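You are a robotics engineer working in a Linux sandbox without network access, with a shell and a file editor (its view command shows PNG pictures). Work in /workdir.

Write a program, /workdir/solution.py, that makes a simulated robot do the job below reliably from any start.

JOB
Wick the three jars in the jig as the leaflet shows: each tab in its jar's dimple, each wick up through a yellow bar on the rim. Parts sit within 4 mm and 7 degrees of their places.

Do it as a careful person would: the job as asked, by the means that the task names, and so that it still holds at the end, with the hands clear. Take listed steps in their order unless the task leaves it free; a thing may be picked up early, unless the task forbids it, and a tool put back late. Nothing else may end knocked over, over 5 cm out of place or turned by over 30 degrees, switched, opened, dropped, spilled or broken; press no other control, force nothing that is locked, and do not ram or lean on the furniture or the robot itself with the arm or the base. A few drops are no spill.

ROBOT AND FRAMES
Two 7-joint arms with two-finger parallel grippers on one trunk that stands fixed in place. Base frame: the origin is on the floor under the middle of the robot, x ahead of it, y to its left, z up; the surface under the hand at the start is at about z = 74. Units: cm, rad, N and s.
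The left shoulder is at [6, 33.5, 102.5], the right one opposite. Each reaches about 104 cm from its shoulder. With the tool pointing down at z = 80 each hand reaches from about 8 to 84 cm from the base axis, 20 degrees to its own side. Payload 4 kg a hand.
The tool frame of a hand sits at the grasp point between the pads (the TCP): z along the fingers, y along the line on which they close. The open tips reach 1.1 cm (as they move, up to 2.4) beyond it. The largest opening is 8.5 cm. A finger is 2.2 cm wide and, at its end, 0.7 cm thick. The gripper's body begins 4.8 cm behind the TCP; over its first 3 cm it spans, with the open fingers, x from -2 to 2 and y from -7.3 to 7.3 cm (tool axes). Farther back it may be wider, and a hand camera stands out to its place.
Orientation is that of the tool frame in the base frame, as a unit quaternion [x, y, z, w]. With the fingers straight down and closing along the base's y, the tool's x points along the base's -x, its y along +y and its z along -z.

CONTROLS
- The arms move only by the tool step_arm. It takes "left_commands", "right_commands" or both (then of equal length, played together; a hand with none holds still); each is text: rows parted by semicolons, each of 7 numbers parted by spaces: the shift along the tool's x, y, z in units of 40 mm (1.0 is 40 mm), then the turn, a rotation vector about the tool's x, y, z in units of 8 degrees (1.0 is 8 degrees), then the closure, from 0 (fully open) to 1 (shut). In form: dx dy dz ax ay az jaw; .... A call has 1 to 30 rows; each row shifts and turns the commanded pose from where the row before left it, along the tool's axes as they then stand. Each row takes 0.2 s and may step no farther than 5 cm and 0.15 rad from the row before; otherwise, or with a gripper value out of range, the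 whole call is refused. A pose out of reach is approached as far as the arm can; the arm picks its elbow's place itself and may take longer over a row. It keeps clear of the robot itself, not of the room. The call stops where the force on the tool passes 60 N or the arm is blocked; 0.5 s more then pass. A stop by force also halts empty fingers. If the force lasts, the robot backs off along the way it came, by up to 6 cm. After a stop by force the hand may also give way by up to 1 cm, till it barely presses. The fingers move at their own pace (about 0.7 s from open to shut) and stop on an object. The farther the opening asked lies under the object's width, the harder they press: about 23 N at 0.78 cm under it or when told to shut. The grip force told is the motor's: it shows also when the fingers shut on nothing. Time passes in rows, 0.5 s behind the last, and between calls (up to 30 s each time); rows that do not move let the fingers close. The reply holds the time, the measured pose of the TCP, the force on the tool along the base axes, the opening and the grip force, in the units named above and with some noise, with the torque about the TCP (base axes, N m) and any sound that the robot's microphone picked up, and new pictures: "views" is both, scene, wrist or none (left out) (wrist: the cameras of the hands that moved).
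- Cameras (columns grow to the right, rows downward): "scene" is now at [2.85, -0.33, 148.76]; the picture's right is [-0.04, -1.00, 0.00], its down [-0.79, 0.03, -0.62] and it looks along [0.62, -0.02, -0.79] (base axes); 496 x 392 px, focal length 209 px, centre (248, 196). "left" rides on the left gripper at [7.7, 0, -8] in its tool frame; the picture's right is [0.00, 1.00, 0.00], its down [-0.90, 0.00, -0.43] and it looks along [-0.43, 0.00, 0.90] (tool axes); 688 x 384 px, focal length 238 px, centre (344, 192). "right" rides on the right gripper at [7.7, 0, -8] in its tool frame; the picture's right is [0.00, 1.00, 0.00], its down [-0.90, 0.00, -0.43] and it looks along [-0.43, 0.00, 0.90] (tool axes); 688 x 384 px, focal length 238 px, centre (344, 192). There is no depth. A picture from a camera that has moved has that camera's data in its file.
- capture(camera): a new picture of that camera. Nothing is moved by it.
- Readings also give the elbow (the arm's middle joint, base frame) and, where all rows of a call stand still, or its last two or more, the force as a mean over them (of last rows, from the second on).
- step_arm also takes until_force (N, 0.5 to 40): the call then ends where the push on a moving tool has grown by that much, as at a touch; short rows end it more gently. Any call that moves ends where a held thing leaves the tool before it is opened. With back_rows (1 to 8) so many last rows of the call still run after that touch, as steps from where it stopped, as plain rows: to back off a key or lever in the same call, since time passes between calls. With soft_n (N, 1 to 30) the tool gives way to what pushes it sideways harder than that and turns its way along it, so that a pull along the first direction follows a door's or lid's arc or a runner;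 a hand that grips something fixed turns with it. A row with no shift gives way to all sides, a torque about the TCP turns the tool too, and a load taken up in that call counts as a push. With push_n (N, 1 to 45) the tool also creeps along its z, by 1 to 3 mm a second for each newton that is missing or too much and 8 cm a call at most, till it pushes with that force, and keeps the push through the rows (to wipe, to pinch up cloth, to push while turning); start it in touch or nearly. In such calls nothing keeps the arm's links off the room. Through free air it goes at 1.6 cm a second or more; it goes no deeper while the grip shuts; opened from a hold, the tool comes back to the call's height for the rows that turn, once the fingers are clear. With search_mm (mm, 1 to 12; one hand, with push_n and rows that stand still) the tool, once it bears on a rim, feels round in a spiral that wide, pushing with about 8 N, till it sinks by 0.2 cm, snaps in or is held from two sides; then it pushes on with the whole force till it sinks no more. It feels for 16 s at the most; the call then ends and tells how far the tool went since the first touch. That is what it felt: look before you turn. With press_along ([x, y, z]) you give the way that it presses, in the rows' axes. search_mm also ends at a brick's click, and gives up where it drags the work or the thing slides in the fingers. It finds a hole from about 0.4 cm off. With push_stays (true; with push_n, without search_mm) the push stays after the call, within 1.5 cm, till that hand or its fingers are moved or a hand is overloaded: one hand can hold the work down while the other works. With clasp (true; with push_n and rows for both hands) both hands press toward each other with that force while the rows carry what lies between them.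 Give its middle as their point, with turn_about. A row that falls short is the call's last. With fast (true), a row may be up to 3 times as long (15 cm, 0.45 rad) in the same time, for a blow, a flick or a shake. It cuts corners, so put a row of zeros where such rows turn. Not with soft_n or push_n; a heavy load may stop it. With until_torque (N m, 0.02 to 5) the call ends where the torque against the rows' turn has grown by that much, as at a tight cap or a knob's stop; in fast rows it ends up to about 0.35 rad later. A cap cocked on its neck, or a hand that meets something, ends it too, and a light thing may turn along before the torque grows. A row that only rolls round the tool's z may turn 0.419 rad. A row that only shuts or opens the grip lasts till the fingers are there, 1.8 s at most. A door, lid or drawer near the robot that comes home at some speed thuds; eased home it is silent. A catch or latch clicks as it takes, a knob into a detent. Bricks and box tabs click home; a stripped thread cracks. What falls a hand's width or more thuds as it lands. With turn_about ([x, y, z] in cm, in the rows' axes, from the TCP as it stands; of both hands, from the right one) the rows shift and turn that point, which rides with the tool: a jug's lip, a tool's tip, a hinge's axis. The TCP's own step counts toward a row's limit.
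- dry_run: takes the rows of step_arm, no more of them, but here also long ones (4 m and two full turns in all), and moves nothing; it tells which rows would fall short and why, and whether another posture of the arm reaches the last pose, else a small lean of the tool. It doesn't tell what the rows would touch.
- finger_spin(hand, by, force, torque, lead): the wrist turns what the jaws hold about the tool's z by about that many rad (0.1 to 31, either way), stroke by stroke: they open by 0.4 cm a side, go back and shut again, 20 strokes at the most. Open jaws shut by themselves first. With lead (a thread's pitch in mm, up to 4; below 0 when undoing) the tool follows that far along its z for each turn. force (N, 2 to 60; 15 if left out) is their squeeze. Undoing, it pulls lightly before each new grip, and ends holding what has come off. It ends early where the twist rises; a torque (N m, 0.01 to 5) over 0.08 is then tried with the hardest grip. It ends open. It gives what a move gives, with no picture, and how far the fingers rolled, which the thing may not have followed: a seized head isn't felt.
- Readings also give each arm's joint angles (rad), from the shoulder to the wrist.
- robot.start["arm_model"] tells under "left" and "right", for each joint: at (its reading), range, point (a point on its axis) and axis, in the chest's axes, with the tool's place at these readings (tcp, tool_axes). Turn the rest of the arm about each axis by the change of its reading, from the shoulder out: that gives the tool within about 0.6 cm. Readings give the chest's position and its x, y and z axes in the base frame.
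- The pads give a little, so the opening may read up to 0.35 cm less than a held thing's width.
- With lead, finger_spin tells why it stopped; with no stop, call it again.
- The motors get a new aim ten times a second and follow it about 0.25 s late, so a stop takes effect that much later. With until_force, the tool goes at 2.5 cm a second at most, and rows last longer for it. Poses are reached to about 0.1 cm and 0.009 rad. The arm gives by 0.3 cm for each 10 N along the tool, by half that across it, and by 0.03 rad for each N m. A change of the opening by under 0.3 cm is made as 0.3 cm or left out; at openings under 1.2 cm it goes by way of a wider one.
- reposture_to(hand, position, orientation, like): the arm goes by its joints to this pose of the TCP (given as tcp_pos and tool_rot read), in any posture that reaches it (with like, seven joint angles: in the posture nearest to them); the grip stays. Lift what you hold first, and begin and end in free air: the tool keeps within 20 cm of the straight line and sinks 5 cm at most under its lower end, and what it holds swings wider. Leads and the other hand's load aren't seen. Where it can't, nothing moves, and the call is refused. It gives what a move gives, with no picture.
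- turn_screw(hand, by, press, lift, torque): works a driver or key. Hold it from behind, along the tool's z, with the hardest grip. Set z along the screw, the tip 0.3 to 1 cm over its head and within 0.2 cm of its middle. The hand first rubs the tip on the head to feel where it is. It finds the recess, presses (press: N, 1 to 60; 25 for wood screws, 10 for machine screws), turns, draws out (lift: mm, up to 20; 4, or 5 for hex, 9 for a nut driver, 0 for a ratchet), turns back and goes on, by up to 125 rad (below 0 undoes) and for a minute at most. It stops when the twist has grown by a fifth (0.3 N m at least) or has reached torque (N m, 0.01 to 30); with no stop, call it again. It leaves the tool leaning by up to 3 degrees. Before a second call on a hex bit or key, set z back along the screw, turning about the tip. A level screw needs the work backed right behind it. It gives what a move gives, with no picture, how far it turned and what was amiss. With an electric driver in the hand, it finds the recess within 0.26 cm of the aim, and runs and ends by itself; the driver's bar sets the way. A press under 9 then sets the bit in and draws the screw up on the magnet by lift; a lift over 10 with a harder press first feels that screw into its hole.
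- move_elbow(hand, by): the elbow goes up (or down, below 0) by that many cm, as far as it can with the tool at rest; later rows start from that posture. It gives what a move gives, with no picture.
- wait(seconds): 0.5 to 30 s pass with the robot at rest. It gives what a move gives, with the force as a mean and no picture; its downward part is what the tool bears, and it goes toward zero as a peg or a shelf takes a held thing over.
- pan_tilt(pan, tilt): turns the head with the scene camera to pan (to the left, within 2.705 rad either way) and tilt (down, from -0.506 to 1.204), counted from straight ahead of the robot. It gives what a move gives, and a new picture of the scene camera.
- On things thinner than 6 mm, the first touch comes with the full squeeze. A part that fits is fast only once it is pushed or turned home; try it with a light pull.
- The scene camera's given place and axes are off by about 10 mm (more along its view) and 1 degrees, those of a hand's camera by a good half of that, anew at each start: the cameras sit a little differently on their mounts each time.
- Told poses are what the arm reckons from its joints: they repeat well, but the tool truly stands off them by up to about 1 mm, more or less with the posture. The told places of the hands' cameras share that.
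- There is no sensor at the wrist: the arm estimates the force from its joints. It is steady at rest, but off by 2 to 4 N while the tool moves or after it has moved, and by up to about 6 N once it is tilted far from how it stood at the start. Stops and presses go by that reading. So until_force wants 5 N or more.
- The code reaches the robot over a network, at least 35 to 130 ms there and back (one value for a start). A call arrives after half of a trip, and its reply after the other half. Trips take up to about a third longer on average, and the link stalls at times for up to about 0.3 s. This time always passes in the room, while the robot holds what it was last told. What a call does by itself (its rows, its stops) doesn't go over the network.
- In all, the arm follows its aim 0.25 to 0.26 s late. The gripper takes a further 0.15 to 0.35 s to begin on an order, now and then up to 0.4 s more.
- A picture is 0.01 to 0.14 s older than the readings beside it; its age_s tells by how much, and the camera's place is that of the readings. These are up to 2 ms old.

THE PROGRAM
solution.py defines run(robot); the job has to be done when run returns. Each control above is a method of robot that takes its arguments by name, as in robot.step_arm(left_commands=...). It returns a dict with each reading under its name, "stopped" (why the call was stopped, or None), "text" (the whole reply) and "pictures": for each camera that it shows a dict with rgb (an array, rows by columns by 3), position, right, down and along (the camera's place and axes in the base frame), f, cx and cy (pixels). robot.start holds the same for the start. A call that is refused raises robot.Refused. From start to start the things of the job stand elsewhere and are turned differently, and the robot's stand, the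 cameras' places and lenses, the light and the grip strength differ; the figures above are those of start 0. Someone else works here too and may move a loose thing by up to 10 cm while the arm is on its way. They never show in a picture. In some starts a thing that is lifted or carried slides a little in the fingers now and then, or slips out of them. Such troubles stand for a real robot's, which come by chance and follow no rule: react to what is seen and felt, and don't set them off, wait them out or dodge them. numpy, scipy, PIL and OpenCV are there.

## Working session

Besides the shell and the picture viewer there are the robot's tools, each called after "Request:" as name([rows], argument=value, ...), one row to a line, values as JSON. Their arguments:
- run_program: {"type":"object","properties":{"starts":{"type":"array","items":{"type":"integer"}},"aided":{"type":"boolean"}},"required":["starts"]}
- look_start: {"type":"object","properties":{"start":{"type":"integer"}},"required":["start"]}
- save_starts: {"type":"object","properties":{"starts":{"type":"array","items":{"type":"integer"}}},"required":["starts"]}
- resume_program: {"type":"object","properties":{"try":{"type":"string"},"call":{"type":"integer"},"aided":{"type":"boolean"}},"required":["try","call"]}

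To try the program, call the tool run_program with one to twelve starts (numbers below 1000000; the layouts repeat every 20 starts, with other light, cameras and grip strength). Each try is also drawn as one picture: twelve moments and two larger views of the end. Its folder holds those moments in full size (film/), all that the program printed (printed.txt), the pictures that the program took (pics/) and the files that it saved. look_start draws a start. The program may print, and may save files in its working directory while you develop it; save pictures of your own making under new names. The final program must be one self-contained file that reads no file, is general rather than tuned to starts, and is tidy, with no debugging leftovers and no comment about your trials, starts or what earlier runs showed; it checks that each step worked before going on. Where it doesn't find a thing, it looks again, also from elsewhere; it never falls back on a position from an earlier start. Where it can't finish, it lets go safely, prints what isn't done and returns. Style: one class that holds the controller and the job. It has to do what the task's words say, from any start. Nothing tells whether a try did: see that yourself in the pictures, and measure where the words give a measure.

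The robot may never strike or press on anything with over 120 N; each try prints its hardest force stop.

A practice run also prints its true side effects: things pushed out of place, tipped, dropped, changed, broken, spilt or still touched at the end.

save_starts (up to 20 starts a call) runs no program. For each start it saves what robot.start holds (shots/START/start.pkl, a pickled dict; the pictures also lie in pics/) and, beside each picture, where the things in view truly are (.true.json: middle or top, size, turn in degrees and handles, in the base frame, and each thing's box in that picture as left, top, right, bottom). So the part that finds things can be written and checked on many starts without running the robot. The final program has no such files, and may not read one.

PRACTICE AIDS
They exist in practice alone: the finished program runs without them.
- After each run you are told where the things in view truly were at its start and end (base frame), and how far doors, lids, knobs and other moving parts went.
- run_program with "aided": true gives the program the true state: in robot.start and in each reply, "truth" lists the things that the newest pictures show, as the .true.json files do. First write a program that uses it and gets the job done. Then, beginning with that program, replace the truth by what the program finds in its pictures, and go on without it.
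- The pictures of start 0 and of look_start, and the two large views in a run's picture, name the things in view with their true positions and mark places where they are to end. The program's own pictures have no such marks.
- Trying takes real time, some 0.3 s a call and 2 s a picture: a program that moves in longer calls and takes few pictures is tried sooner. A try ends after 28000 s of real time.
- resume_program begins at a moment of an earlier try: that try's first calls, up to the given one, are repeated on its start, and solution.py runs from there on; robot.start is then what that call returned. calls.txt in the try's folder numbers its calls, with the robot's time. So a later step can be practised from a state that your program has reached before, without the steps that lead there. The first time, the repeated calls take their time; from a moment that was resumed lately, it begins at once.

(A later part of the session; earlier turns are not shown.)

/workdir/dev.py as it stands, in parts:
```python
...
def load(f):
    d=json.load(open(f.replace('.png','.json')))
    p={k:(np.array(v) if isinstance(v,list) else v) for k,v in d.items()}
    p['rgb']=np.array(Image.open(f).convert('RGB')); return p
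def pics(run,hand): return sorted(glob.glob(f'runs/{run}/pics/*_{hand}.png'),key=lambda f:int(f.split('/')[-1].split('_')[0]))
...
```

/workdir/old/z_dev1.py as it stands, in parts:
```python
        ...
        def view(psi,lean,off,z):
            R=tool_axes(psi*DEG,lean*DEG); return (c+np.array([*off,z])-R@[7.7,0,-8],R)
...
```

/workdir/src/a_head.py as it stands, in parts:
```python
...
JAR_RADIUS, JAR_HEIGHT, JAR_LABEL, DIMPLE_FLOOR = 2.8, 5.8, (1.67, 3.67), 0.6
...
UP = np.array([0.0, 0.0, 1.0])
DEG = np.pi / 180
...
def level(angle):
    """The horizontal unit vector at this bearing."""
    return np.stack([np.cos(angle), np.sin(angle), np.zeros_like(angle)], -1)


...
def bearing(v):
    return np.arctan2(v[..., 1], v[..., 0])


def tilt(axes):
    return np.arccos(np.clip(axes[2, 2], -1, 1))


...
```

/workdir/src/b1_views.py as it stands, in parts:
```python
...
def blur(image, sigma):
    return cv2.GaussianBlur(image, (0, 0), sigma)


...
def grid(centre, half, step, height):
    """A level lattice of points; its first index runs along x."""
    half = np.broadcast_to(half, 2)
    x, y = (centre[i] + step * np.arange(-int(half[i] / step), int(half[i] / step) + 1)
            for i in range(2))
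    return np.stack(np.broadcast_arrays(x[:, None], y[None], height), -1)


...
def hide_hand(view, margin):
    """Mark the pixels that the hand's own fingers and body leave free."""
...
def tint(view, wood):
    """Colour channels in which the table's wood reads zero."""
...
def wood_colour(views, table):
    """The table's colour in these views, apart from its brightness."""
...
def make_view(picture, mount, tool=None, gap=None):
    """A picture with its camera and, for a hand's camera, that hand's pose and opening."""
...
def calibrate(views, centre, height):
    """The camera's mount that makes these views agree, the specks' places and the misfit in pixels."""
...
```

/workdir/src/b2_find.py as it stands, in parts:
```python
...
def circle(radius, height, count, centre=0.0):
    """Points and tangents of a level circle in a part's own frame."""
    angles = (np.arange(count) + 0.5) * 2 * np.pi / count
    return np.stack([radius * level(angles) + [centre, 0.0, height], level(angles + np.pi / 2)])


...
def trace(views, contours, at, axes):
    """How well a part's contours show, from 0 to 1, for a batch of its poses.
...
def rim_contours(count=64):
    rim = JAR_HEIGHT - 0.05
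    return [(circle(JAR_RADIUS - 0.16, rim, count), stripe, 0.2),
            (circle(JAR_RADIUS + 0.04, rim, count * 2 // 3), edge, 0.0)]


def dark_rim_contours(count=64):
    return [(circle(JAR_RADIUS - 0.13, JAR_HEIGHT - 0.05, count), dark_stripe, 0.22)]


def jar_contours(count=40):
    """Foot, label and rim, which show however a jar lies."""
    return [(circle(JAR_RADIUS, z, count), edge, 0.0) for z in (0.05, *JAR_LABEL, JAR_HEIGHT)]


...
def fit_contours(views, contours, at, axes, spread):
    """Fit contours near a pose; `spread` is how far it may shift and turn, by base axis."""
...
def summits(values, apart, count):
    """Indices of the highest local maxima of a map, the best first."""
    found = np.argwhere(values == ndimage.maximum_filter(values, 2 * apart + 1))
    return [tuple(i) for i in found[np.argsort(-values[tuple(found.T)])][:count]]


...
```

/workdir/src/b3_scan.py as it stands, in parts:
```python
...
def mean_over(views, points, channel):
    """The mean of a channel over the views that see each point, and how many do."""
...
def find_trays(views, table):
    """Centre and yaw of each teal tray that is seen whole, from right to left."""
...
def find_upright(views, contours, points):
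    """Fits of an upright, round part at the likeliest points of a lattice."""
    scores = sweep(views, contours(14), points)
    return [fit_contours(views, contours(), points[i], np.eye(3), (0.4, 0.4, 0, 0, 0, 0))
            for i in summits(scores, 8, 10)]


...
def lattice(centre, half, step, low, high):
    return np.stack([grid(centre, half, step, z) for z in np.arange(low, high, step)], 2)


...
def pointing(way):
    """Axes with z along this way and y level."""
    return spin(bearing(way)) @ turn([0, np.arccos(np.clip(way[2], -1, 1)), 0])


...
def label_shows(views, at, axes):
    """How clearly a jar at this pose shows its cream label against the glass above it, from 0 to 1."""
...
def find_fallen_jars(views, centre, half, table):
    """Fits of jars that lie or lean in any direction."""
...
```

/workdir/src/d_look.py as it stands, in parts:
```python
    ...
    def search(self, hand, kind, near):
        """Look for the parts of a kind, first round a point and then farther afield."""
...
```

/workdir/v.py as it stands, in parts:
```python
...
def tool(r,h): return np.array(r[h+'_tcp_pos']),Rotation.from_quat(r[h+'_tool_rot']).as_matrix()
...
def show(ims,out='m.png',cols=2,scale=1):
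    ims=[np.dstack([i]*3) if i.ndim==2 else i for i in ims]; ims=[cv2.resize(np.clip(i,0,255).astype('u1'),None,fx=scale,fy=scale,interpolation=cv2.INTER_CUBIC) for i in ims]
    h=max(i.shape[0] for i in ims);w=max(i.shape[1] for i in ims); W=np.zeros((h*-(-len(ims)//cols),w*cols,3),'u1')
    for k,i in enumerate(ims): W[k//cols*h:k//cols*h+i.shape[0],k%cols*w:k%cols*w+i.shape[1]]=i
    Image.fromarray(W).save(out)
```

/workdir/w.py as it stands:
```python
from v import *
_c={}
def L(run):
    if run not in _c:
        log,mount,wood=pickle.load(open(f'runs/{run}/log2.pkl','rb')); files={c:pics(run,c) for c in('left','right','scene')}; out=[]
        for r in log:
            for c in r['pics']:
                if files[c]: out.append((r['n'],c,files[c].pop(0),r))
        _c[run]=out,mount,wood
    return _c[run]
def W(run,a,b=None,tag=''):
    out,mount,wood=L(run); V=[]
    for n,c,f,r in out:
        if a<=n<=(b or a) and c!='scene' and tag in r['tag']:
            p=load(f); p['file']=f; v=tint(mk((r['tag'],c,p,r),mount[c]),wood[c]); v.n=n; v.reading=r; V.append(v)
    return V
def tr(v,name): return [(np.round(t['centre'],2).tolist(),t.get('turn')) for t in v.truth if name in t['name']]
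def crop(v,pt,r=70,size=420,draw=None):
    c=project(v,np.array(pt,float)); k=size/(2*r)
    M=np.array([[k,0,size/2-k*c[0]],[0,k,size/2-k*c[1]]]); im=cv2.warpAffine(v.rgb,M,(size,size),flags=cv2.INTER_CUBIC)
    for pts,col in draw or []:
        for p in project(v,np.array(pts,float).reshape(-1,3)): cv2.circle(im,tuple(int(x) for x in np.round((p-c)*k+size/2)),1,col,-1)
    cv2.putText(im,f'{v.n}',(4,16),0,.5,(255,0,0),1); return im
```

```bash
cd /workdir; cat v.py | head -40; grep -n "CAMERA\|^VANTAGES\|^OVERVIEW\|^INSPECTION\|^JAR\|^TRAY\|^JIG\|^POCKET\|^TRIES" -A0 src/a_head.py src/c_motion.py; sed -n '/^VANTAGES/,/^$/p' src/a_head.py
cat > u.py <<'E'
# views from an unlogged run
from v import *
AL=np.array([-.4305,0,.9026]); M=np.array([[0,1,0],np.cross(AL,[0,1,0]),AL],float).T
def U1(run,hand,n,mount,wood=None,gap=8.5,margin=4):
    p=load(f'runs/{run}/pics/{n:03d}_{hand}.png'); ca=np.array([p['right'],p['down'],p['along']]).T
    ax=ca@M.T; tool=(p['position']-ax@[7.645,0,-7.93],ax)
    v=hide_hand(make_view(p,mount,tool,gap),margin); v.n=n
    return v if wood is None else tint(v,wood)
def setup(run,hand,ns):
    V=[U1(run,hand,n,np.zeros(6)) for n in ns]; wood=wood_colour(V,74.)
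    side=1 if hand=='left' else -1
    tray=[t for t in find_trays([tint(V[0],wood)],74.) if side*t[0][1]>0][-(side>0)][0]
    mount,specks,mis=calibrate(V,tray-[4,3*side,0],74.4); return mount,wood_colour(V,74.),tray,mis
E
cat > t60.py <<'E'
from u import *
R='029_start205'
mount,wood,tray,mis=setup(R,'left',(26,30,33,35,38,42)); print(mount,tray,mis)
pickle.dump((mount,wood),open('m205.pkl','wb'))
V=[U1(R,'left',n,mount,wood) for n in (162,165,167,169,173)]
c=np.array([66,27.,74]); pts=grid(c,18,.2,74.4)
for at,ax,s in sorted(find_upright(V,rim_contours,pts),key=lambda f:-f[2])[:4]: print('up',at.round(2),round(s,2),'label',round(label_shows(V,at,ax),2),'jar',trace(V,jar_contours(),at[None],ax).round(2),'dark',trace(V,dark_rim_contours(),at[None],ax).round(2))
for at,ax,s in sorted(find_fallen_jars(V,c,18,74.),key=lambda f:-f[2])[:5]: print('fallen',at.round(2),round(tilt(ax)/DEG),round(bearing(ax[:,2])/DEG),round(s,2),'label',round(label_shows(V,at,ax),2))
V=[U1(R,'left',n,mount,wood) for n in (254,256,259,261,264)]
c=np.array([67,5.,74]); pts=grid(c,18,.2,75.2)
for at,ax,s in sorted(find_upright(V,rim_contours,pts),key=lambda f:-f[2])[:5]: print('up',at.round(2),round(s,2),'label',round(label_shows(V,at,ax),2),'jar',trace(V,jar_contours(),at[None],ax).round(2),'dark',trace(V,dark_rim_contours(),at[None],ax).round(2))
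for at,ax,s in sorted(find_fallen_jars(V,c,18,74.),key=lambda f:-f[2])[:8]: print('fallen',at.round(2),(at+2.9*ax[:,2]).round(1),round(tilt(ax)/DEG),round(bearing(ax[:,2])/DEG),round(s,2),'label',round(label_shows(V,at,ax),2))
E
time python3 t60.py
```

```text
import glob,pickle,os,time
from dev import *
exec(''.join(open(f).read() for f in ['src/a_head.py']+sorted(glob.glob('src/b*.py'))))
RUNS=['007_start%d'%s for s in (1,2,3,4,9,11)]
def tool(r,h): return np.array(r[h+'_tcp_pos']),Rotation.from_quat(r[h+'_tool_rot']).as_matrix()
def mk(e,mount):
    t,h,p,r=e; v=make_view(p,mount,*( (tool(r,h),r[h+'_finger_gap']) if h!='scene' else ())); v.tag=t; v.hand=h; v.truth=r.get('truth'); v.file=p['file']; return v
def views(run,*tags):
    M=pickle.load(open('mounts.pkl','rb'))
    V=[mk(e,M.get((run,e[1]),np.zeros(6))) for e in dataset(run) if not tags or e[0] in ('start','survey') or any(t in e[0] for t in tags)]
    W={h:wood_colour([v for v in V if v.hand==h and v.tag==('start' if h=='scene' else 'survey')],74.) for h in (*HANDS,'scene')}
    return [tint(v,W[v.hand]) for v in V]
def T(V,name,upto=None):
    "truth of a named kind, gathered over views"
    out=[]
    for v in V:
        for t in v.truth:
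            if t['name']==name and all(np.linalg.norm(np.subtract(t['centre'],u['centre']))>.5 for u in out): out.append(t)
    return out
def show(ims,out='m.png',cols=2,scale=1):
    ims=[np.dstack([i]*3) if i.ndim==2 else i for i in ims]; ims=[cv2.resize(np.clip(i,0,255).astype('u1'),None,fx=scale,fy=scale,interpolation=cv2.INTER_CUBIC) for i in ims]
    h=max(i.shape[0] for i in ims);w=max(i.shape[1] for i in ims); W=np.zeros((h*-(-len(ims)//cols),w*cols,3),'u1')
    for k,i in enumerate(ims): W[k//cols*h:k//cols*h+i.shape[0],k%cols*w:k%cols*w+i.shape[1]]=i
    Image.fromarray(W).save(out)
src/a_head.py:14:TRAY_HALF, TRAY_FLOOR, TRAY_LIP = np.array([12.5, 11.0]), 0.4, 1.3
src/a_head.py:15:JIG_HALF, JIG_HEIGHT = np.array([13.5, 4.75]), 2.6
src/a_head.py:16:POCKET_PITCH, POCKET_FLOOR, POCKET_MOUTH = 8.5, 1.2, 3.0
src/a_head.py:17:JAR_RADIUS, JAR_HEIGHT, JAR_LABEL, DIMPLE_FLOOR = 2.8, 5.8, (1.67, 3.67), 0.6
--
src/a_head.py:34:CAMERA = np.array([7.7, 0.0, -8.0])
--
src/a_head.py:36:TRIES = 12
--
src/a_head.py:39:OVERVIEW = [(0, 25, (0, 0, 38))]
src/a_head.py:40:VANTAGES = [(0, 25, (0, 0, 32)), (70, 25, (7, -3, 28)), (110, 0, (-2, 8, 28)), (0, 42, (-7, 0, 28)),
--
src/a_head.py:42:INSPECTION = [(0, 25, (-4, 11, 29)), (0, 30, (-11, 0, 29)), (0, 25, (-4, -11, 29))]
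VANTAGES = [(0, 25, (0, 0, 32)), (70, 25, (7, -3, 28)), (110, 0, (-2, 8, 28)), (0, 42, (-7, 0, 28)),
            (-70, 10, (0, -9, 28))]
INSPECTION = [(0, 25, (-4, 11, 29)), (0, 30, (-11, 0, 29)), (0, 25, (-4, -11, 29))]
UP = np.array([0.0, 0.0, 1.0])
DEG = np.pi / 180

[ 0.12520899 -0.37878797 -0.53599255 -0.00560448  0.00529433  0.00595281] [68.66319275 30.80221939 74.        ] 0.13106095491406222
up [68.77 33.65 74.4 ] 0.49 label 0.14 jar [0.44] dark [0.06]
up [69.77 37.04 74.4 ] 0.39 label 0.26 jar [0.32] dark [0.03]
up [61.34 23.96 74.4 ] 0.38 label 0.0 jar [0.4] dark [0.05]
up [73.48 31.2  74.4 ] 0.37 label 0.37 jar [0.33] dark [0.03]
fallen [68.48 30.82 77.12] 91 72 0.88 label 0.93
fallen [70.17 36.06 77.33] 92 -108 0.8 label 0.88
fallen [69.09 32.41 77.  ] 88 -109 0.62 label 0.46
fallen [67.22 27.36 77.19] 91 70 0.45 label 0.09
fallen [61.23 22.55 79.93] 163 -96 0.42 label 0.0
up [50.63  3.94 75.2 ] 0.68 label 0.2 jar [0.52] dark [0.47]
up [59.04  4.36 75.2 ] 0.63 label 0.3 jar [0.5] dark [0.43]
up [ 63.17 -13.04  75.2 ] 0.44 label 0.14 jar [0.35] dark [0.04]
up [ 65.67 -13.02  75.2 ] 0.41 label 0.18 jar [0.32] dark [0.03]
up [ 72.54 -13.    75.2 ] 0.4 label 0.0 jar [0.3] dark [0.03]
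fallen [57.57  4.43 74.88] [58.3  4.4 77.7] 15 -5 0.69 label 0.7
fallen [51.13  4.   80.53] [50.2  4.  77.8] 162 -178 0.68 label 0.61
fallen [59.14  4.23 80.01] [58.3  4.3 77.2] 163 173 0.61 label 0.46
fallen [49.59  4.01 75.51] [50.6  4.  78.2] 20 -2 0.58 label 0.31
fallen [66.17  4.48 80.23] [67.1  4.8 77.5] 161 18 0.52 label 0.4
fallen [62.41  5.83 78.  ] [62.5  3.  78.5] 80 -89 0.49 label 0.44
fallen [ 62.42 -10.87  81.28] [ 61.9 -13.5  80.2] 112 -102 0.45 label 0.0
fallen [ 61.33 -15.69  79.29] [ 61.9 -13.1  80.4] 67 78 0.45 label 0.0
real	0m22.653s
user	0m22.559s
sys	0m0.236s
```

```bash
cd /workdir; cat > t61.py <<'E'
from u import *
R='029_start205'; mount,wood=pickle.load(open('m205.pkl','rb'))
V=[U1(R,'left',n,mount,wood) for n in (254,256,259,261,264)]
out=[]
for lean in (80,100,115,130):
  for yaw in (-20,0,20):
    way=np.sin(lean*DEG)*level(yaw*DEG)+np.cos(lean*DEG)*UP
    at,ax,s=fit_contours(V,jar_contours(),np.array([66.9,4.6,78.7])-2.9*way,pointing(way),(0.5,0.5,0.5,.15,.15,.15))
    out.append((s+.3*label_shows(V,at,ax),at,ax,s))
for t,at,ax,s in sorted(out,key=lambda f:-f[0])[:4]: print(round(t,2),at.round(2),(at+2.9*ax[:,2]).round(1),round(tilt(ax)/DEG),round(bearing(ax[:,2])/DEG),round(s,2))
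from w import crop
t,at,ax,s=max(out,key=lambda f:f[0])
P=np.concatenate([c[0][0] for c in jar_contours()])@ax.T+at
show([crop(v,at+2.9*ax[:,2],50,400,[(P,(255,0,0))]) for v in V],'m1.png',cols=5,scale=.8)
E
python3 t61.py; cat t36.py | head -40
```

```text
0.7 [64.19  4.2  79.55] [66.9  4.5 78.5] 110 7 0.43
0.69 [64.2   4.21 79.49] [67.   4.6 78.7] 106 7 0.43
0.69 [64.24  4.02 79.58] [66.9  4.6 78.6] 110 13 0.44
0.69 [64.23  4.02 79.46] [66.9  4.6 78.6] 108 13 0.44
import pickle,numpy as np,glob
D=sum((pickle.load(open(f,'rb')) for f in glob.glob('j[0-9].pkl')),[])
def q(x): return ' '.join(f'{v:.2f}' for v in np.percentile(x,[0,2,10,50,90,98,100])) if len(x) else '-'
for tag in 'UF':
    for name,sel in(('true',lambda d:d['ok']),('false far',lambda d:d['d']>3),('false near',lambda d:not d['ok'] and d['d']<=3)):
        S=[d for d in D if d['tag']==tag and sel(d) and d['off']<15]; print(tag,name,len(S))
        for k in('s','dark','body','label','low'): print('   ',k,q([d[k] for d in S]))
```

View /workdir/m1.png

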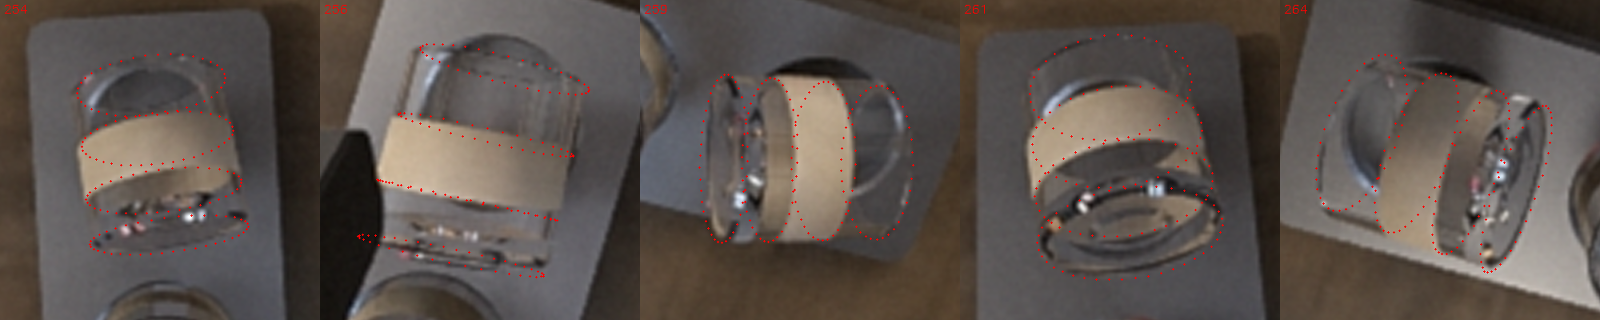

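```bash
cd /workdir; python3 t36.py; cat t35.py; grep -n "def groups" -A14 t13.py
```

```text
U true 167
    s 0.52 0.54 0.60 0.68 0.74 0.76 0.77
    dark 0.06 0.10 0.15 0.26 0.51 0.60 0.65
    body 0.40 0.43 0.47 0.58 0.66 0.68 0.71
    label 0.00 0.00 0.00 0.81 0.97 0.97 0.98
    low 0.00 0.00 0.00 0.00 0.00 0.00 0.00
U false far 576
    s 0.28 0.29 0.31 0.35 0.41 0.44 0.46
    dark 0.01 0.02 0.02 0.03 0.05 0.07 0.13
    body 0.19 0.23 0.26 0.32 0.39 0.44 0.47
    label 0.00 0.00 0.00 0.08 0.39 0.58 0.72
    low -0.40 0.00 0.00 0.00 0.00 0.00 0.40
U false near 11
    s 0.28 0.28 0.29 0.33 0.39 0.40 0.40
    dark 0.02 0.02 0.03 0.04 0.05 0.06 0.06
    body 0.26 0.26 0.26 0.31 0.35 0.35 0.35
    label 0.00 0.00 0.00 0.11 0.21 0.23 0.23
    low 0.00 0.00 0.00 0.00 0.00 0.00 0.00
F true 33
    s 0.65 0.65 0.65 0.72 0.78 0.84 0.89
    dark 0.02 0.03 0.04 0.08 0.09 0.10 0.10
    body 0.36 0.36 0.36 0.43 0.48 0.55 0.62
    label 0.88 0.93 0.97 0.98 0.99 0.99 0.99
    low -0.21 -0.16 -0.03 0.14 0.19 0.20 0.21
F false far 732
    s 0.24 0.31 0.35 0.41 0.51 0.60 0.63
    dark 0.00 0.01 0.01 0.03 0.07 0.10 0.15
    body 0.23 0.29 0.34 0.40 0.48 0.52 0.59
    label 0.00 0.00 0.00 0.00 0.14 0.51 0.85
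    low -2.73 -1.73 -0.96 -0.49 -0.03 0.99 2.66
F false near 328
    s 0.40 0.44 0.48 0.62 0.76 0.83 0.89
    dark 0.01 0.02 0.03 0.06 0.10 0.17 0.24
    body 0.31 0.38 0.42 0.53 0.58 0.60 0.63
    label 0.00 0.00 0.00 0.33 0.71 0.89 0.94
    low -1.79 -1.65 -1.19 0.18 1.20 1.65 1.89
# jar candidates with features from all logged jar searches
from w import *
import glob,sys,w,re
def dark_stripe(view,before,at,after):
    before,at,after=(pick(view.light,p) for p in (before,at,after))
    step=np.maximum(np.minimum(before,after)-at,0)
    return step/(step+0.15)
DR=[(circle(JAR_RADIUS-0.13,JAR_HEIGHT-.05,64),dark_stripe,0.22)]
out=[]
for run in sorted(sum((glob.glob(f'runs/{a}') for a in sys.argv[2:]),[])):
    run=run[5:]; lines=open(f'runs/{run}/trace.txt').read().split('\n'); last=0
    for l in lines:
        if re.search(r' tour left',l): last=int(l.split()[0])
        m=re.search(r'^(\d+) t\d+ +scan jar #(\d) \[(.*?)\]',l)
        if not m: continue
        n=int(m[1]); c=np.array([float(x) for x in m[3].split()]); V=[v for v in W(run,last,n) if v.hand=='left']
        if len(V)<3 or not V[0].truth: continue
        J=T(V,'candle jar'); trays=[Record(kind='tray',at=np.array([*t['centre'][:2],74.]),axes=spin(t['yaw']*DEG)) for k in('jar tray','wick tray') for t in T(V,k)]
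        jig=[Record(kind='jig',at=np.array([*t['centre'][:2],74.]),axes=spin(t['yaw']*DEG)) for t in T(V,'jar jig')]
        def foot(P):
            h=74+.4*np.any([np.zeros(P.shape[:-1]),*[beside(t,P)<0 for t in trays]],0)
            for g in jig[:1]:
                h=np.where(beside(g,P)<0,76.6,h)
                for s in(-1,0,1): h=np.where(np.linalg.norm((P-g.at-8.5*s*g.axes[:,0])[...,:2],axis=-1)<2,75.2,h)
            return h
        P=grid(c,18,.2,74.); P[...,2]=foot(P)
        for tag,fits in(('U',find_upright(V,rim_contours,P)),('F',find_fallen_jars(V,c,18,74.))):
            for at,A,s in fits:
                r=Record(kind='jar',at=at,axes=A); mid=middle(r); t=min(J,key=lambda t:np.linalg.norm(t['centre']-mid)); d=np.linalg.norm(t['centre']-mid)
                ok=d<.6 and abs(t['tilt']-tilt(A)/DEG)<12
                f=lambda C:trace(V,C,at[None],A)[0]
                out.append(dict(run=run,n=n,tag=tag,ok=ok,d=d,mid=mid,tilt=tilt(A)/DEG,s=s,rim=f(rim_contours()),dark=f(DR),body=f(jar_contours()),label=label_shows(V,at,A),low=heights(r)[0]-foot(mid[None])[0],floor=foot(mid[None])[0],off=np.abs(mid-c)[:2].max(),tt=t['tilt']))
    w._c.clear()
pickle.dump(out,open(sys.argv[1],'wb'))
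4:def groups(run,hi=9999,hand='right'):
5-    G=[]
6-    for n,c,f,r in L(run)[0]:
7-        if c!=hand or n>hi or n==0: continue
8-        if 'tour' in r['tag'] or 'glance' in r['tag']:
9-            if G and G[-1][0]==r['tag'] and n-G[-1][1][-1]<=4 and len(G[-1][1])<(5 if 'search' in r['tag'] else 6 if 'survey' in r['tag'] else 3): G[-1][1].append(n)
10-            else: G.append((r['tag'],[n]))
11-    return G
12-if __name__=='__main__':
13-  R=collections.defaultdict(list)
14-  for run,hi in (('008_start1',330),('009_start5',484),('009_start6',300),('009_start8',400),('009_start13',416),('009_start17',200)):
15-    for tag,ns in groups(run,hi):
16-        V=W(run,ns[0],ns[-1]); tt=[t for v in V for t in v.truth]
17-        for j in T(V,'candle jar'):
18-            if abs(j['centre'][2]-78.1)>.2: continue
```

```bash
cd /workdir; grep -l "=hangs_true.*False" runs/0{18,19,23,24,25}*/trace.txt; for f in $(grep -l "=hangs_true.*False" runs/0{18,19,23,24,25}*/trace.txt); do echo $f; grep -A6 "=hangs_true.*False" $f | cut -c1-150 | head -9; grep "=note jar" $f | tail -2 | cut -c1-120; done; python3 - <<'E'
import pickle,numpy as np,glob
D=sum((pickle.load(open(f,'rb')) for f in glob.glob('j[0-9].pkl')),[])
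q=lambda x:' '.join(f'{v:.2f}' for v in np.percentile(x,[0,10,50,90,98,100])) if len(x) else '-'
for lo,hi in((0,30),(30,45),(45,135),(135,150),(150,181)):
  for nm,sel in(('on upright',lambda d:d['d']<=3 and d['tt']<10),('far',lambda d:d['d']>3)):
    S=[d for d in D if d['tag']=='F' and sel(d) and lo<=d['tilt']<hi]; print(lo,hi,nm,len(S),q([d['s'] for d in S]),'|',q([d['label'] for d in S]))
print(sorted({(d['run'],d['n'],round(d['tt'])) for d in D if d['tt']>20 and d['d']<3}))
E
sed -n '/def floor/,/^$/p;/^def beside/,/^$/p;/^def distance_to/,/^$/p;/^def heights/,/^$/p;/^def outline/,/^$/p' src/*.py
```

```text
runs/018_start12/trace.txt
runs/023_start123/trace.txt
runs/024_start124/trace.txt
runs/024_start130/trace.txt
runs/018_start12/trace.txt
58 t130   !=hangs_true R False
58 t130   !put_down
64 t139   search left jar [52.96 11.98 79.16]
64 t139    tour left [52.96 11.98 74.00]
66 t141     =travel left R True
68 t146     =travel left R True
70 t148     =travel left R True
32 t89   =note jar jar[55.90 27.98 74.40]t0y0
76 t164     =note jar jar[52.98 11.95 74.00]t0y0
runs/023_start123/trace.txt
75 t205   !=hangs_true R False
75 t205   !put_down
81 t217   search left jar [45.05 32.03 78.81]
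81 t217    tour left [45.05 32.03 74.00]
83 t224     =travel left R True
85 t232     =travel left R True
87 t236     =travel left R True
93 t254     =note jar jar[57.76 41.86 74.40]t0y0
93 t254     =note jar jar[45.06 31.97 74.00]t0y0
runs/024_start124/trace.txt
61 t139   !=hangs_true R False
61 t139   !put_down
67 t150   search left jar [37.07 19.87 77.99]
67 t150    tour left [37.07 19.87 74.00]
69 t159     =travel left R True
71 t163     =travel left R True
73 t166     =travel left R True
32 t91   =note jar jar[50.43 37.35 74.40]t0y0
79 t184     =note jar jar[37.70 20.07 74.00]t0y0
runs/024_start130/trace.txt
136 t223   !=hangs_true R False
136 t223   !put_down
142 t232   search left jar [48.96 35.98 78.86]
142 t232    tour left [48.96 35.98 74.00]
144 t236     =travel left R True
146 t243     =travel left R True
148 t247     =travel left R True
--
192 t352   !=hangs_true R False
166 t312     =note jar jar[53.37 39.75 74.00]t0y0
210 t391     =note jar jar[49.48 24.00 74.00]t0y0
0 30 on upright 149 0.45 0.49 0.61 0.74 0.82 0.89 | 0.00 0.00 0.33 0.67 0.88 0.93
0 30 far 226 0.31 0.38 0.42 0.50 0.53 0.54 | 0.00 0.00 0.00 0.04 0.16 0.53
30 45 on upright 45 0.46 0.48 0.52 0.72 0.75 0.79 | 0.00 0.00 0.20 0.51 0.73 0.82
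30 45 far 164 0.20 0.34 0.40 0.50 0.55 0.67 | 0.00 0.00 0.00 0.34 0.65 0.97
45 135 on upright 16 0.41 0.45 0.52 0.59 0.61 0.62 | 0.00 0.00 0.28 0.53 0.75 0.80
45 135 far 679 0.24 0.32 0.39 0.50 0.60 0.68 | 0.00 0.00 0.02 0.33 0.66 0.85
135 150 on upright 48 0.46 0.48 0.64 0.75 0.79 0.84 | 0.00 0.00 0.42 0.69 0.88 0.88
135 150 far 156 0.10 0.31 0.40 0.49 0.51 0.56 | 0.00 0.00 0.00 0.17 0.48 0.67
150 181 on upright 146 0.40 0.46 0.62 0.77 0.83 0.89 | 0.00 0.00 0.33 0.79 0.94 0.96
150 181 far 233 0.30 0.38 0.42 0.49 0.53 0.54 | 0.00 0.00 0.00 0.13 0.31 0.65
[('009_start5', 112, 90), ('009_start5', 124, 90), ('009_start5', 232, 90), ('009_start5', 316, 90), ('015_start117', 124, 90), ('015_start117', 236, 90), ('015_start117', 275, 90), ('015_start117', 314, 90), ('015_start117', 353, 90), ('015_start117', 392, 90), ('015_start117', 431, 90), ('015_start117', 470, 90), ('015_start117', 509, 90), ('015_start117', 548, 90), ('015_start117', 587, 90), ('015_start117', 626, 90), ('015_start117', 665, 90)]
def beside(thing, points):
    """Signed distance of points from a thing's outline, seen along its own z."""
    half, radius, _ = BODIES[thing.kind]
    out = np.abs((points - thing.at) @ thing.axes[:, :2]) - half
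    return np.linalg.norm(np.maximum(out, 0), axis=-1) + np.minimum(out.max(-1), 0) - radius

def distance_to(thing, points):
    """Roughly how far points are from a thing; below zero inside it."""
    x, y, z = np.moveaxis((points - thing.at) @ thing.axes, -1, 0)
    if thing.kind == "leaflet":
        return np.max([LEAFLET_SLOPE * z - x, np.abs(y) - LEAFLET_HALF, z - LEAFLET_HEIGHT], 0)
    out = beside(thing, points)
    if thing.kind == "tray":
        out = np.abs(out + 0.35) - 0.35
    return np.maximum(out, np.maximum(-z, z - BODIES[thing.kind][2]))

def outline(thing):
    """Points all over a thing's sides."""
    half, radius, height = BODIES[thing.kind]
    ways = level(np.arange(0, 360, 45) * DEG)
    ring = radius * ways + np.sign(ways.round(3)) * [*half, 0]
    return thing.at + np.concatenate([ring + z * UP for z in np.linspace(0, height, 5)]) @ thing.axes.T

def heights(thing):
    """The heights of a thing's lowest and highest point."""
    return middle(thing)[2] + half_height(thing.kind, thing.axes) * np.array([-1, 1])

    def floor(self, points):
        """The height of the table, or of a tray's floor, under these points."""
        inside = [beside(tray, points) < 0 for tray in self.known("tray")]
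        return self.table + TRAY_FLOOR * np.any([np.zeros(points.shape[:-1]), *inside], 0)
```

```bash
cd /workdir; grep -B10 -m2 "=hangs_true" runs/025_start133/trace.txt | cut -c1-130 | head -12; python3 - <<'E'
import glob,re,numpy as np
H=[]
for f in sorted(glob.glob('runs/02[5-8]*/trace.txt'))+sorted(glob.glob('runs/02[34]*/trace.txt')):
    L=open(f).read().split('\n')
    for i,l in enumerate(L):
        if '=hangs_true' in l:
            n=l.split()[0]; S=[]; j=i-1; ind=len(re.match(r'\S+ \S+( +)',l)[1])
            while '=fit_contours' in L[j] and len(re.match(r'\S+ \S+( +)',L[j])[1])>ind: S.append(float(L[j].rstrip(')').split()[-1])); j-=1
            S=S[::-1]
            if len(S)>=7: H.append((max(S[:3]),max(S[3:]),f[5:-10],n,l.endswith('True')))
h=np.array([x[0] for x in H if x[4]]); print(len(h),np.percentile(h,[0,1,2,5,10,50,90]).round(2))
for x in sorted(H)[:25]: print(x)
E
cat > t62.py <<'E'
from u import *
R='029_start205'; mount,wood=pickle.load(open('m205.pkl','rb'))
v0=U1(R,'left',147,mount,wood,7.6); rel=None
for n in (64,67,110,114,126,151,153,207,209,212,214,216,219,221,223,225,227):
    v=U1(R,'left',n,mount,wood,5.6,2); at=v.tool[0]-4.8*UP
    print(n,[round(fit_contours([v],dark_rim_contours(),at-d*UP,np.eye(3),(.3,.3,0,0,0,0))[2],2) for d in(0,.4,.8,1.2,1.6,2,2.4)],round(fit_contours([v],rim_contours(),at,np.eye(3),(.3,.3,0,0,0,0))[2],2))
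E
python3 t62.py
```

```text
48 t121   =fetch True
50 t123    =fit_contours ([56.78 32.99 76.30] <t0.0y0.0> 0.77)
50 t123    =fit_contours ([56.66 32.83 75.90] <t0.0y0.0> 0.52)
50 t123    =fit_contours ([56.75 32.90 75.50] <t0.0y0.0> 0.28)
50 t123    =fit_contours ([56.73 32.83 75.10] <t0.0y0.0> 0.31)
50 t123    =fit_contours ([56.70 32.81 74.70] <t0.0y0.0> 0.27)
50 t123    =fit_contours ([56.61 32.81 74.30] <t0.0y0.0> 0.31)
50 t123    =fit_contours ([56.78 32.63 73.90] <t0.0y0.0> 0.33)
50 t123    =fit_contours ([56.32 31.66 74.72] <t20.4y-1.7> 0.12)
50 t123    =fit_contours ([57.43 34.38 74.59] <t16.2y-1.1> 0.33)
50 t123   =hangs_true R True
52 t125    =fit_contours ([56.70 29.57 76.30] <t0.0y-4.4> 0.78)
986 [0.32 0.4  0.43 0.52 0.58 0.72 0.79]
(0.07, 0.24, '024_start124', '61', False)
(0.22, 0.53, '023_start123', '75', False)
(0.32, 0.16, '024_start124', '50', True)
(0.34, 0.13, '024_start124', '157', True)
(0.34, 0.14, '024_start124', '112', True)
(0.35, 0.11, '024_start124', '159', True)
(0.35, 0.17, '024_start124', '110', True)
(0.35, 0.26, '024_start124', '59', True)
(0.36, 0.2, '024_start124', '108', True)
(0.38, 0.7, '024_start130', '136', False)
(0.39, 0.13, '024_start124', '200', True)
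(0.39, 0.46, '024_start130', '192', False)
(0.4, 0.12, '024_start124', '114', True)
(0.4, 0.12, '024_start124', '196', True)
(0.4, 0.15, '024_start124', '155', True)
(0.4, 0.18, '024_start124', '198', True)
(0.41, 0.13, '024_start124', '163', True)
(0.42, 0.13, '024_start124', '161', True)
(0.42, 0.16, '024_start124', '194', True)
(0.42, 0.17, '024_start124', '148', True)
(0.42, 0.19, '024_start124', '105', True)
(0.42, 0.26, '024_start124', '57', True)
(0.42, 0.43, '024_start130', '190', True)
(0.43, 0.14, '024_start124', '116', True)
(0.43, 0.24, '023_start123', '124', True)
64 [np.float64(0.76), np.float64(0.55), np.float64(0.5), np.float64(0.3), np.float64(0.26), np.float64(0.26), np.float64(0.24)] 0.74
67 [np.float64(0.72), np.float64(0.56), np.float64(0.56), np.float64(0.29), np.float64(0.27), np.float64(0.24), np.float64(0.23)] 0.72
110 [np.float64(0.56), np.float64(0.55), np.float64(0.46), np.float64(0.28), np.float64(0.24), np.float64(0.24), np.float64(0.22)] 0.79
114 [np.float64(0.66), np.float64(0.57), np.float64(0.5), np.float64(0.26), np.float64(0.24), np.float64(0.23), np.float64(0.23)] 0.76
126 [np.float64(0.75), np.float64(0.6), np.float64(0.51), np.float64(0.27), np.float64(0.27), np.float64(0.24), np.float64(0.2)] 0.73
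151 [np.float64(0.64), np.float64(0.58), np.float64(0.46), np.float64(0.28), np.float64(0.25), np.float64(0.22), np.float64(0.2)] 0.79
153 [np.float64(0.2), np.float64(0.21), np.float64(0.33), np.float64(0.32), np.float64(0.36), np.float64(0.47), np.float64(0.56)] 0.47
207 [np.float64(0.1), np.float64(0.1), np.float64(0.11), np.float64(0.08), np.float64(0.08), np.float64(0.1), np.float64(0.1)] 0.52
209 [np.float64(0.13), np.float64(0.11), np.float64(0.11), np.float64(0.08), np.float64(0.07), np.float64(0.08), np.float64(0.08)] 0.56
212 [np.float64(0.1), np.float64(0.09), np.float64(0.09), np.float64(0.09), np.float64(0.09), np.float64(0.1), np.float64(0.11)] 0.53
214 [np.float64(0.1), np.float64(0.11), np.float64(0.12), np.float64(0.12), np.float64(0.11), np.float64(0.13), np.float64(0.12)] 0.54
216 [np.float64(0.11), np.float64(0.11), np.float64(0.1), np.float64(0.07), np.float64(0.09), np.float64(0.1), np.float64(0.12)] 0.53
219 [np.float64(0.11), np.float64(0.12), np.float64(0.14), np.float64(0.09), np.float64(0.11), np.float64(0.11), np.float64(0.11)] 0.52
221 [np.float64(0.12), np.float64(0.12), np.float64(0.09), np.float64(0.1), np.float64(0.1), np.float64(0.09), np.float64(0.09)] 0.47
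223 [np.float64(0.11), np.float64(0.1), np.float64(0.09), np.float64(0.07), np.float64(0.06), np.float64(0.09), np.float64(0.09)] 0.44
225 [np.float64(0.2), np.float64(0.17), np.float64(0.15), np.float64(0.12), np.float64(0.15), np.float64(0.17), np.float64(0.17)] 0.46
227 [np.float64(0.2), np.float64(0.16), np.float64(0.11), np.float64(0.12), np.float64(0.14), np.float64(0.17), np.float64(0.19)] 0.48
```

```bash
cd /workdir; cat > t63.py <<'E'
# list searches that see a fallen jar
from w import *
import w,re,glob
from u import U1
cases=[]
for run in sorted(glob.glob('runs/0*/trace.txt')):
    run=run.split('/')[1]; last=0; seen=set()
    if not os.path.exists(f'runs/{run}/log2.pkl'): continue
    out=L(run)[0]
    for l in open(f'runs/{run}/trace.txt'):
        if ' tour left' in l: last=int(l.split()[0])
        m=re.search(r'^(\d+) t\d+ +scan jar #(\d) \[(.*?)\]',l)
        if not m: continue
        n=int(m[1]); c=np.array([float(x) for x in m[3].split()])
        R=[r for k,cc,f,r in out if last<=k<=n and cc=='left']
        J={tuple(np.round(t['centre'],1)):t for r in R for t in r.get('truth') or [] if t['name']=='candle jar' and t.get('tilt',0)>15}
        for k,t in J.items():
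            key=(tuple(np.round(k)),tuple(np.round(c/3)))
            if np.abs(np.array(k)-c)[:2].max()<16 and key not in seen and len(R)>=3: seen.add(key); cases.append((run,last,n,c,np.array(k),t['tilt']))
    w._c.clear()
for c in cases: print(c)
pickle.dump(cases,open('fj.pkl','wb'))
for f in pics('029_start205','left'):
    n=int(f.split('/')[-1][:3])
    if 250<n<400:
        p=json.load(open(f.replace('png','json'))); print(n,np.round(p['position']).astype(int).tolist(),end='; ')
E
python3 t63.py
```

```text
('009_start5', 99, 112, array([56.41, 10.25, 74.  ]), array([67.3, 12.4, 76.8]), 90)
('009_start5', 112, 124, array([66., 12., 74.]), array([67.3, 12.4, 76.8]), 90)
('015_start117', 112, 124, array([59.96,  3.7 , 74.  ]), array([44.7,  4. , 76.8]), 90)
('015_start117', 212, 224, array([44.8,  4.1, 74. ]), array([44.7,  4. , 76.8]), 90)
('015_start117', 224, 236, array([44., 12., 74.]), array([44.7,  4. , 76.8]), 90)
('020_start117', 111, 123, array([64.63, 20.71, 74.  ]), array([62. , 26.8, 76.8]), 90)
('026_start144', 138, 151, array([59.83, 19.21, 74.  ]), array([59.5, 19.4, 78. ]), 19)
251 [64, -6, 104]; 254 [68, 5, 106]; 256 [75, 1, 102]; 259 [64, 16, 102]; 261 [61, 4, 102]; 264 [68, -4, 102]; 268 [66, 12, 106]; 270 [73, 9, 102]; 272 [64, 20, 102]; 274 [59, 12, 102]; 278 [66, 3, 102]; 282 [66, -14, 106]; 284 [70, -5, 102]; 286 [62, 2, 102]; 288 [59, -14, 102]; 291 [64, -15, 102]; 295 [55, 15, 103]; 297 [48, 4, 103]; 299 [55, -7, 103]; 301 [64, -19, 102]; 304 [64, -20, 94]; 308 [61, -18, 106]; 310 [67, -9, 102]; 313 [58, 2, 102]; 315 [53, -10, 102]; 318 [60, -19, 102]; 322 [66, -14, 106]; 324 [70, -5, 102]; 326 [62, 2, 102]; 328 [59, -14, 102]; 331 [64, -15, 102]; 335 [55, 15, 103]; 337 [48, 4, 103]; 339 [55, -7, 103]; 341 [64, -19, 102]; 344 [64, -20, 94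]; 348 [55, 15, 103]; 350 [48, 4, 103]; 352 [55, -7, 103]; 355 [63, -22, 102]; 358 [63, -22, 94]; 360 [63, -22, 90]; 367 [61, -19, 106]; 369 [67, -10, 102]; 371 [58, -3, 102]; 374 [53, -11, 102]; 377 [60, -20, 102]; 380 [66, -14, 106]; 382 [70, -5, 102]; 385 [62, 2, 102]; 387 [59, -14, 102]; 390 [64, -15, 102]; 393 [55, 15, 103]; 395 [48, 4, 103]; 397 [55, -7, 103]; 399 [63, -21, 102]; 
```

```bash
cd /workdir; cat > t64.py <<'E'
from w import *
import w,sys
from u import U1
def cases():
    for run,a,b,c,k,t in pickle.load(open('fj.pkl','rb')):
        yield run+str(b),[v for v in W(run,a,b) if v.hand=='left' and 'tour' in v.reading['tag']],c,k; w._c.clear()
    mount,wood=pickle.load(open('m205.pkl','rb'))
    for ns,c,k in(((162,165,167,169,173),(61,27),(69.4,33.6,77.2)),((254,256,259,261,264),(67.5,4.7),(66.9,4.6,78.7)),((268,270,272,274,278),(66,12),(66.9,4.6,78.7)),((282,284,286,288,291),(66,-14),(66.9,4.6,78.7))):
        yield '205_%d'%ns[0],[U1('029_start205','left',n,mount,wood) for n in ns],np.array([*c,74.]),np.array(k)
def fallen(views, centre, half, table, lam=1.):
    def edges(view):
        steep = np.linalg.norm(cv2.morphologyEx(view.colour, cv2.MORPH_GRADIENT, np.ones((3, 3))), axis=-1)
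        return blur(steep / (steep + 0.3), 1.0)
    def labels(view):
        rise = cv2.morphologyEx(view.light, cv2.MORPH_TOPHAT, np.ones((31, 31)))
        _,teal,yellow=np.moveaxis(view.colour,2,0)
        return np.float32((np.abs(teal - 0.15) < 0.25) & (np.abs(yellow + 0.2) < 0.35))*rise/(rise+0.2)
    step, margin, lifts = 0.3, 15, 10
    points = lattice(centre, half + margin * step, step, table, table + 11.7)
    volume = np.concatenate([mean_over(views, points, edges)[0],mean_over(views, points, labels)[0]],2); nz=points.shape[2]
    size, rings = len(volume) - 2 * margin, np.concatenate([curve[0] for curve, _, _ in jar_contours(14)])
    band=circle(JAR_RADIUS,np.mean(JAR_LABEL),14)[0]; band=band[np.argsort(band[:,0])[:7]]
    best, ways = np.zeros((size, size)), np.zeros((size, size, 2, 3))
    for lean in np.arange(18, 100, 12) * DEG:
        for yaw in np.arange(0, 2 * np.pi, 12 * DEG / np.sin(lean)):
            way = np.sin(lean) * level(yaw) + np.cos(lean) * UP
            foot = JAR_RADIUS * np.sin(lean) * UP - JAR_HEIGHT / 2 * way * [1, 1, 0]
            def total(P,o): return sum(volume[i:i + size, j:j + size, k:k + lifts] for i, j, k in np.round((foot + P @ pointing(way).T) / step).astype(int) + [margin, margin, o])
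            scores = total(rings,0)+lam*total(band,nz)
            better = scores.max(2) > best
            best[better], ways[better, 0] = scores.max(2)[better], way
            ways[better, 1] = foot + np.outer(scores.argmax(2)[better] * step, UP)
    fits = []
    for i, j in summits(best, 5, 8):
        way, foot = ways[i, j]
        foot = foot + points[i + margin, j + margin, 0]
        for at, to in ((foot, way), (foot + sum(JAR_LABEL) * way, -way)):
            at, axes, score = fit_contours(views, jar_contours(), at, pointing(to),
                                           (0.5, 0.5, 0.5, 0.15, 0.15, 0.15))
            fits.append((at, pointing(axes[:, 2]), score + 0.3 * label_shows(views, at, axes)))
    return fits
def rep(name,F,k):
    d=[np.linalg.norm(at+2.9*ax[:,2]-k) for at,ax,s in F]; T=[(s,i//2,tilt(ax)/DEG,dd) for i,((at,ax,s),dd) in enumerate(zip(F,d)) if dd<.7]
    X=max(((s,tilt(ax)/DEG,dd,at+2.9*ax[:,2]) for (at,ax,s),dd in zip(F,d) if dd>=.7 and 45<tilt(ax)/DEG<135),key=lambda x:x[0],default=(0,0,0,np.zeros(3)))
    print('  ',name,'true',['%.2f #%d t%.0f d%.1f'%t for t in sorted(T)[::-1][:2]],'false lying %.2f t%.0f d%.1f'%X[:3],X[3].round(1),flush=True)
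if __name__=='__main__':
  for name,V,c,k in cases():
    print(name)
    for lam in map(float,sys.argv[1:]): rep(lam,fallen(V,c,18,74.,lam),k)
E
(python3 t64.py 0 1.5 > o1.txt &  python3 t64.py 3 > o2.txt; wait); cat o1.txt o2.txt
```

```text
009_start5112
   0.0 true ['0.80 #3 t89 d0.2', '0.73 #3 t91 d0.5'] false lying 0.57 t94 d2.1 [65.2 12.2 76.8]
   1.5 true ['0.80 #1 t89 d0.2', '0.73 #1 t91 d0.5'] false lying 0.44 t92 d7.9 [62.7  6.5 79.2]
009_start5124
   0.0 true ['0.79 #3 t89 d0.2', '0.71 #3 t92 d0.5'] false lying 0.55 t90 d8.6 [64.3  4.5 78.3]
   1.5 true ['0.79 #2 t89 d0.2', '0.71 #2 t92 d0.5'] false lying 0.55 t90 d8.6 [64.3  4.5 78.3]
015_start117124
   0.0 true ['0.66 #7 t90 d0.1', '0.60 #7 t92 d0.3'] false lying 0.48 t86 d30.9 [ 69.6 -14.3  77.1]
   1.5 true ['0.66 #1 t90 d0.1', '0.60 #1 t92 d0.3'] false lying 0.56 t76 d29.6 [69.8 19.7 77.4]
015_start117224
   0.0 true [] false lying 0.60 t81 d13.9 [49.9 -8.9 77.3]
   1.5 true ['0.72 #3 t90 d0.0', '0.62 #3 t90 d0.5'] false lying 0.59 t81 d13.7 [49.9 -8.6 77.3]
015_start117236
   0.0 true ['0.72 #6 t91 d0.2', '0.65 #6 t89 d0.5'] false lying 0.38 t55 d12.1 [50.5 -6.1 80.3]
   1.5 true ['0.72 #1 t90 d0.0', '0.65 #1 t89 d0.5'] false lying 0.51 t79 d11.4 [49.9 -6.2 77.4]
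020_start117123
   0.0 true ['0.75 #1 t89 d0.2', '0.65 #1 t90 d0.6'] false lying 0.44 t65 d30.9 [82.6  4.  80.1]
   1.5 true ['0.75 #1 t89 d0.1', '0.66 #1 t90 d0.5'] false lying 0.44 t80 d31.1 [82.6  3.6 78.5]
026_start144151
   0.0 true ['0.89 #0 t19 d0.4'] false lying 0.38 t115 d20.0 [77.   9.7 78.7]
   1.5 true ['0.89 #0 t19 d0.4'] false lying 0.44 t111 d20.1 [77.3 10.1 78.5]
205_162
   0.0 true ['0.88 #0 t91 d0.1', '0.80 #0 t92 d0.3'] false lying 0.59 t89 d4.1 [68.1 29.7 76.9]
   1.5 true ['0.88 #0 t90 d0.3', '0.79 #0 t91 d0.4'] false lying 0.49 t103 d27.6 [57.7  8.7 79.3]
205_254
   0.0 true [] false lying 0.44 t103 d18.7 [ 62.8 -13.6  79.8]
   1.5 true ['0.58 #2 t88 d0.5'] false lying 0.61 t92 d0.8 [67.6  4.7 78.4]
205_268
   0.0 true [] false lying 0.56 t88 d12.9 [54.2  2.7 77.2]
   1.5 true ['0.65 #3 t89 d0.3'] false lying 0.72 t77 d17.2 [49.8  2.9 77.3]
205_282
   0.0 true [] false lying 0.62 t66 d32.5 [ 63.5 -27.8  78.6]
   1.5 true [] false lying 0.68 t89 d4.7 [62.6  4.  77.1]
009_start5112
   3.0 true ['0.80 #0 t89 d0.2', '0.73 #0 t91 d0.5'] false lying 0.55 t89 d21.0 [48.6  2.8 76.8]
009_start5124
   3.0 true ['0.79 #2 t89 d0.2', '0.71 #2 t92 d0.5'] false lying 0.56 t90 d8.5 [64.3  4.5 78.1]
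015_start117124
   3.0 true ['0.66 #0 t90 d0.1', '0.60 #0 t92 d0.3'] false lying 0.64 t106 d14.0 [51.2 -8.3 77.6]
015_start117224
   3.0 true ['0.72 #1 t90 d0.0', '0.62 #1 t90 d0.5'] false lying 0.59 t81 d13.7 [49.9 -8.6 77.3]
015_start117236
   3.0 true ['0.72 #1 t90 d0.0', '0.65 #1 t89 d0.5'] false lying 0.50 t88 d11.4 [49.8 -6.2 76.8]
020_start117123
   3.0 true ['0.75 #1 t89 d0.1', '0.66 #1 t90 d0.5'] false lying 0.44 t80 d31.1 [82.6  3.6 78.5]
026_start144151
   3.0 true ['0.89 #0 t19 d0.4'] false lying 0.44 t111 d20.1 [77.3 10.1 78.5]
205_162
   3.0 true ['0.88 #0 t90 d0.3', '0.79 #0 t91 d0.4'] false lying 0.58 t112 d30.3 [51.5  9.3 79.9]
205_254
   3.0 true ['0.58 #2 t88 d0.5'] false lying 0.64 t128 d1.0 [66.   4.7 79.2]
205_268
   3.0 true ['0.63 #3 t87 d0.7'] false lying 0.72 t77 d17.2 [49.8  2.9 77.3]
205_282
   3.0 true ['0.49 #4 t139 d0.4'] false lying 0.68 t89 d4.7 [62.6  4.  77.1]
```

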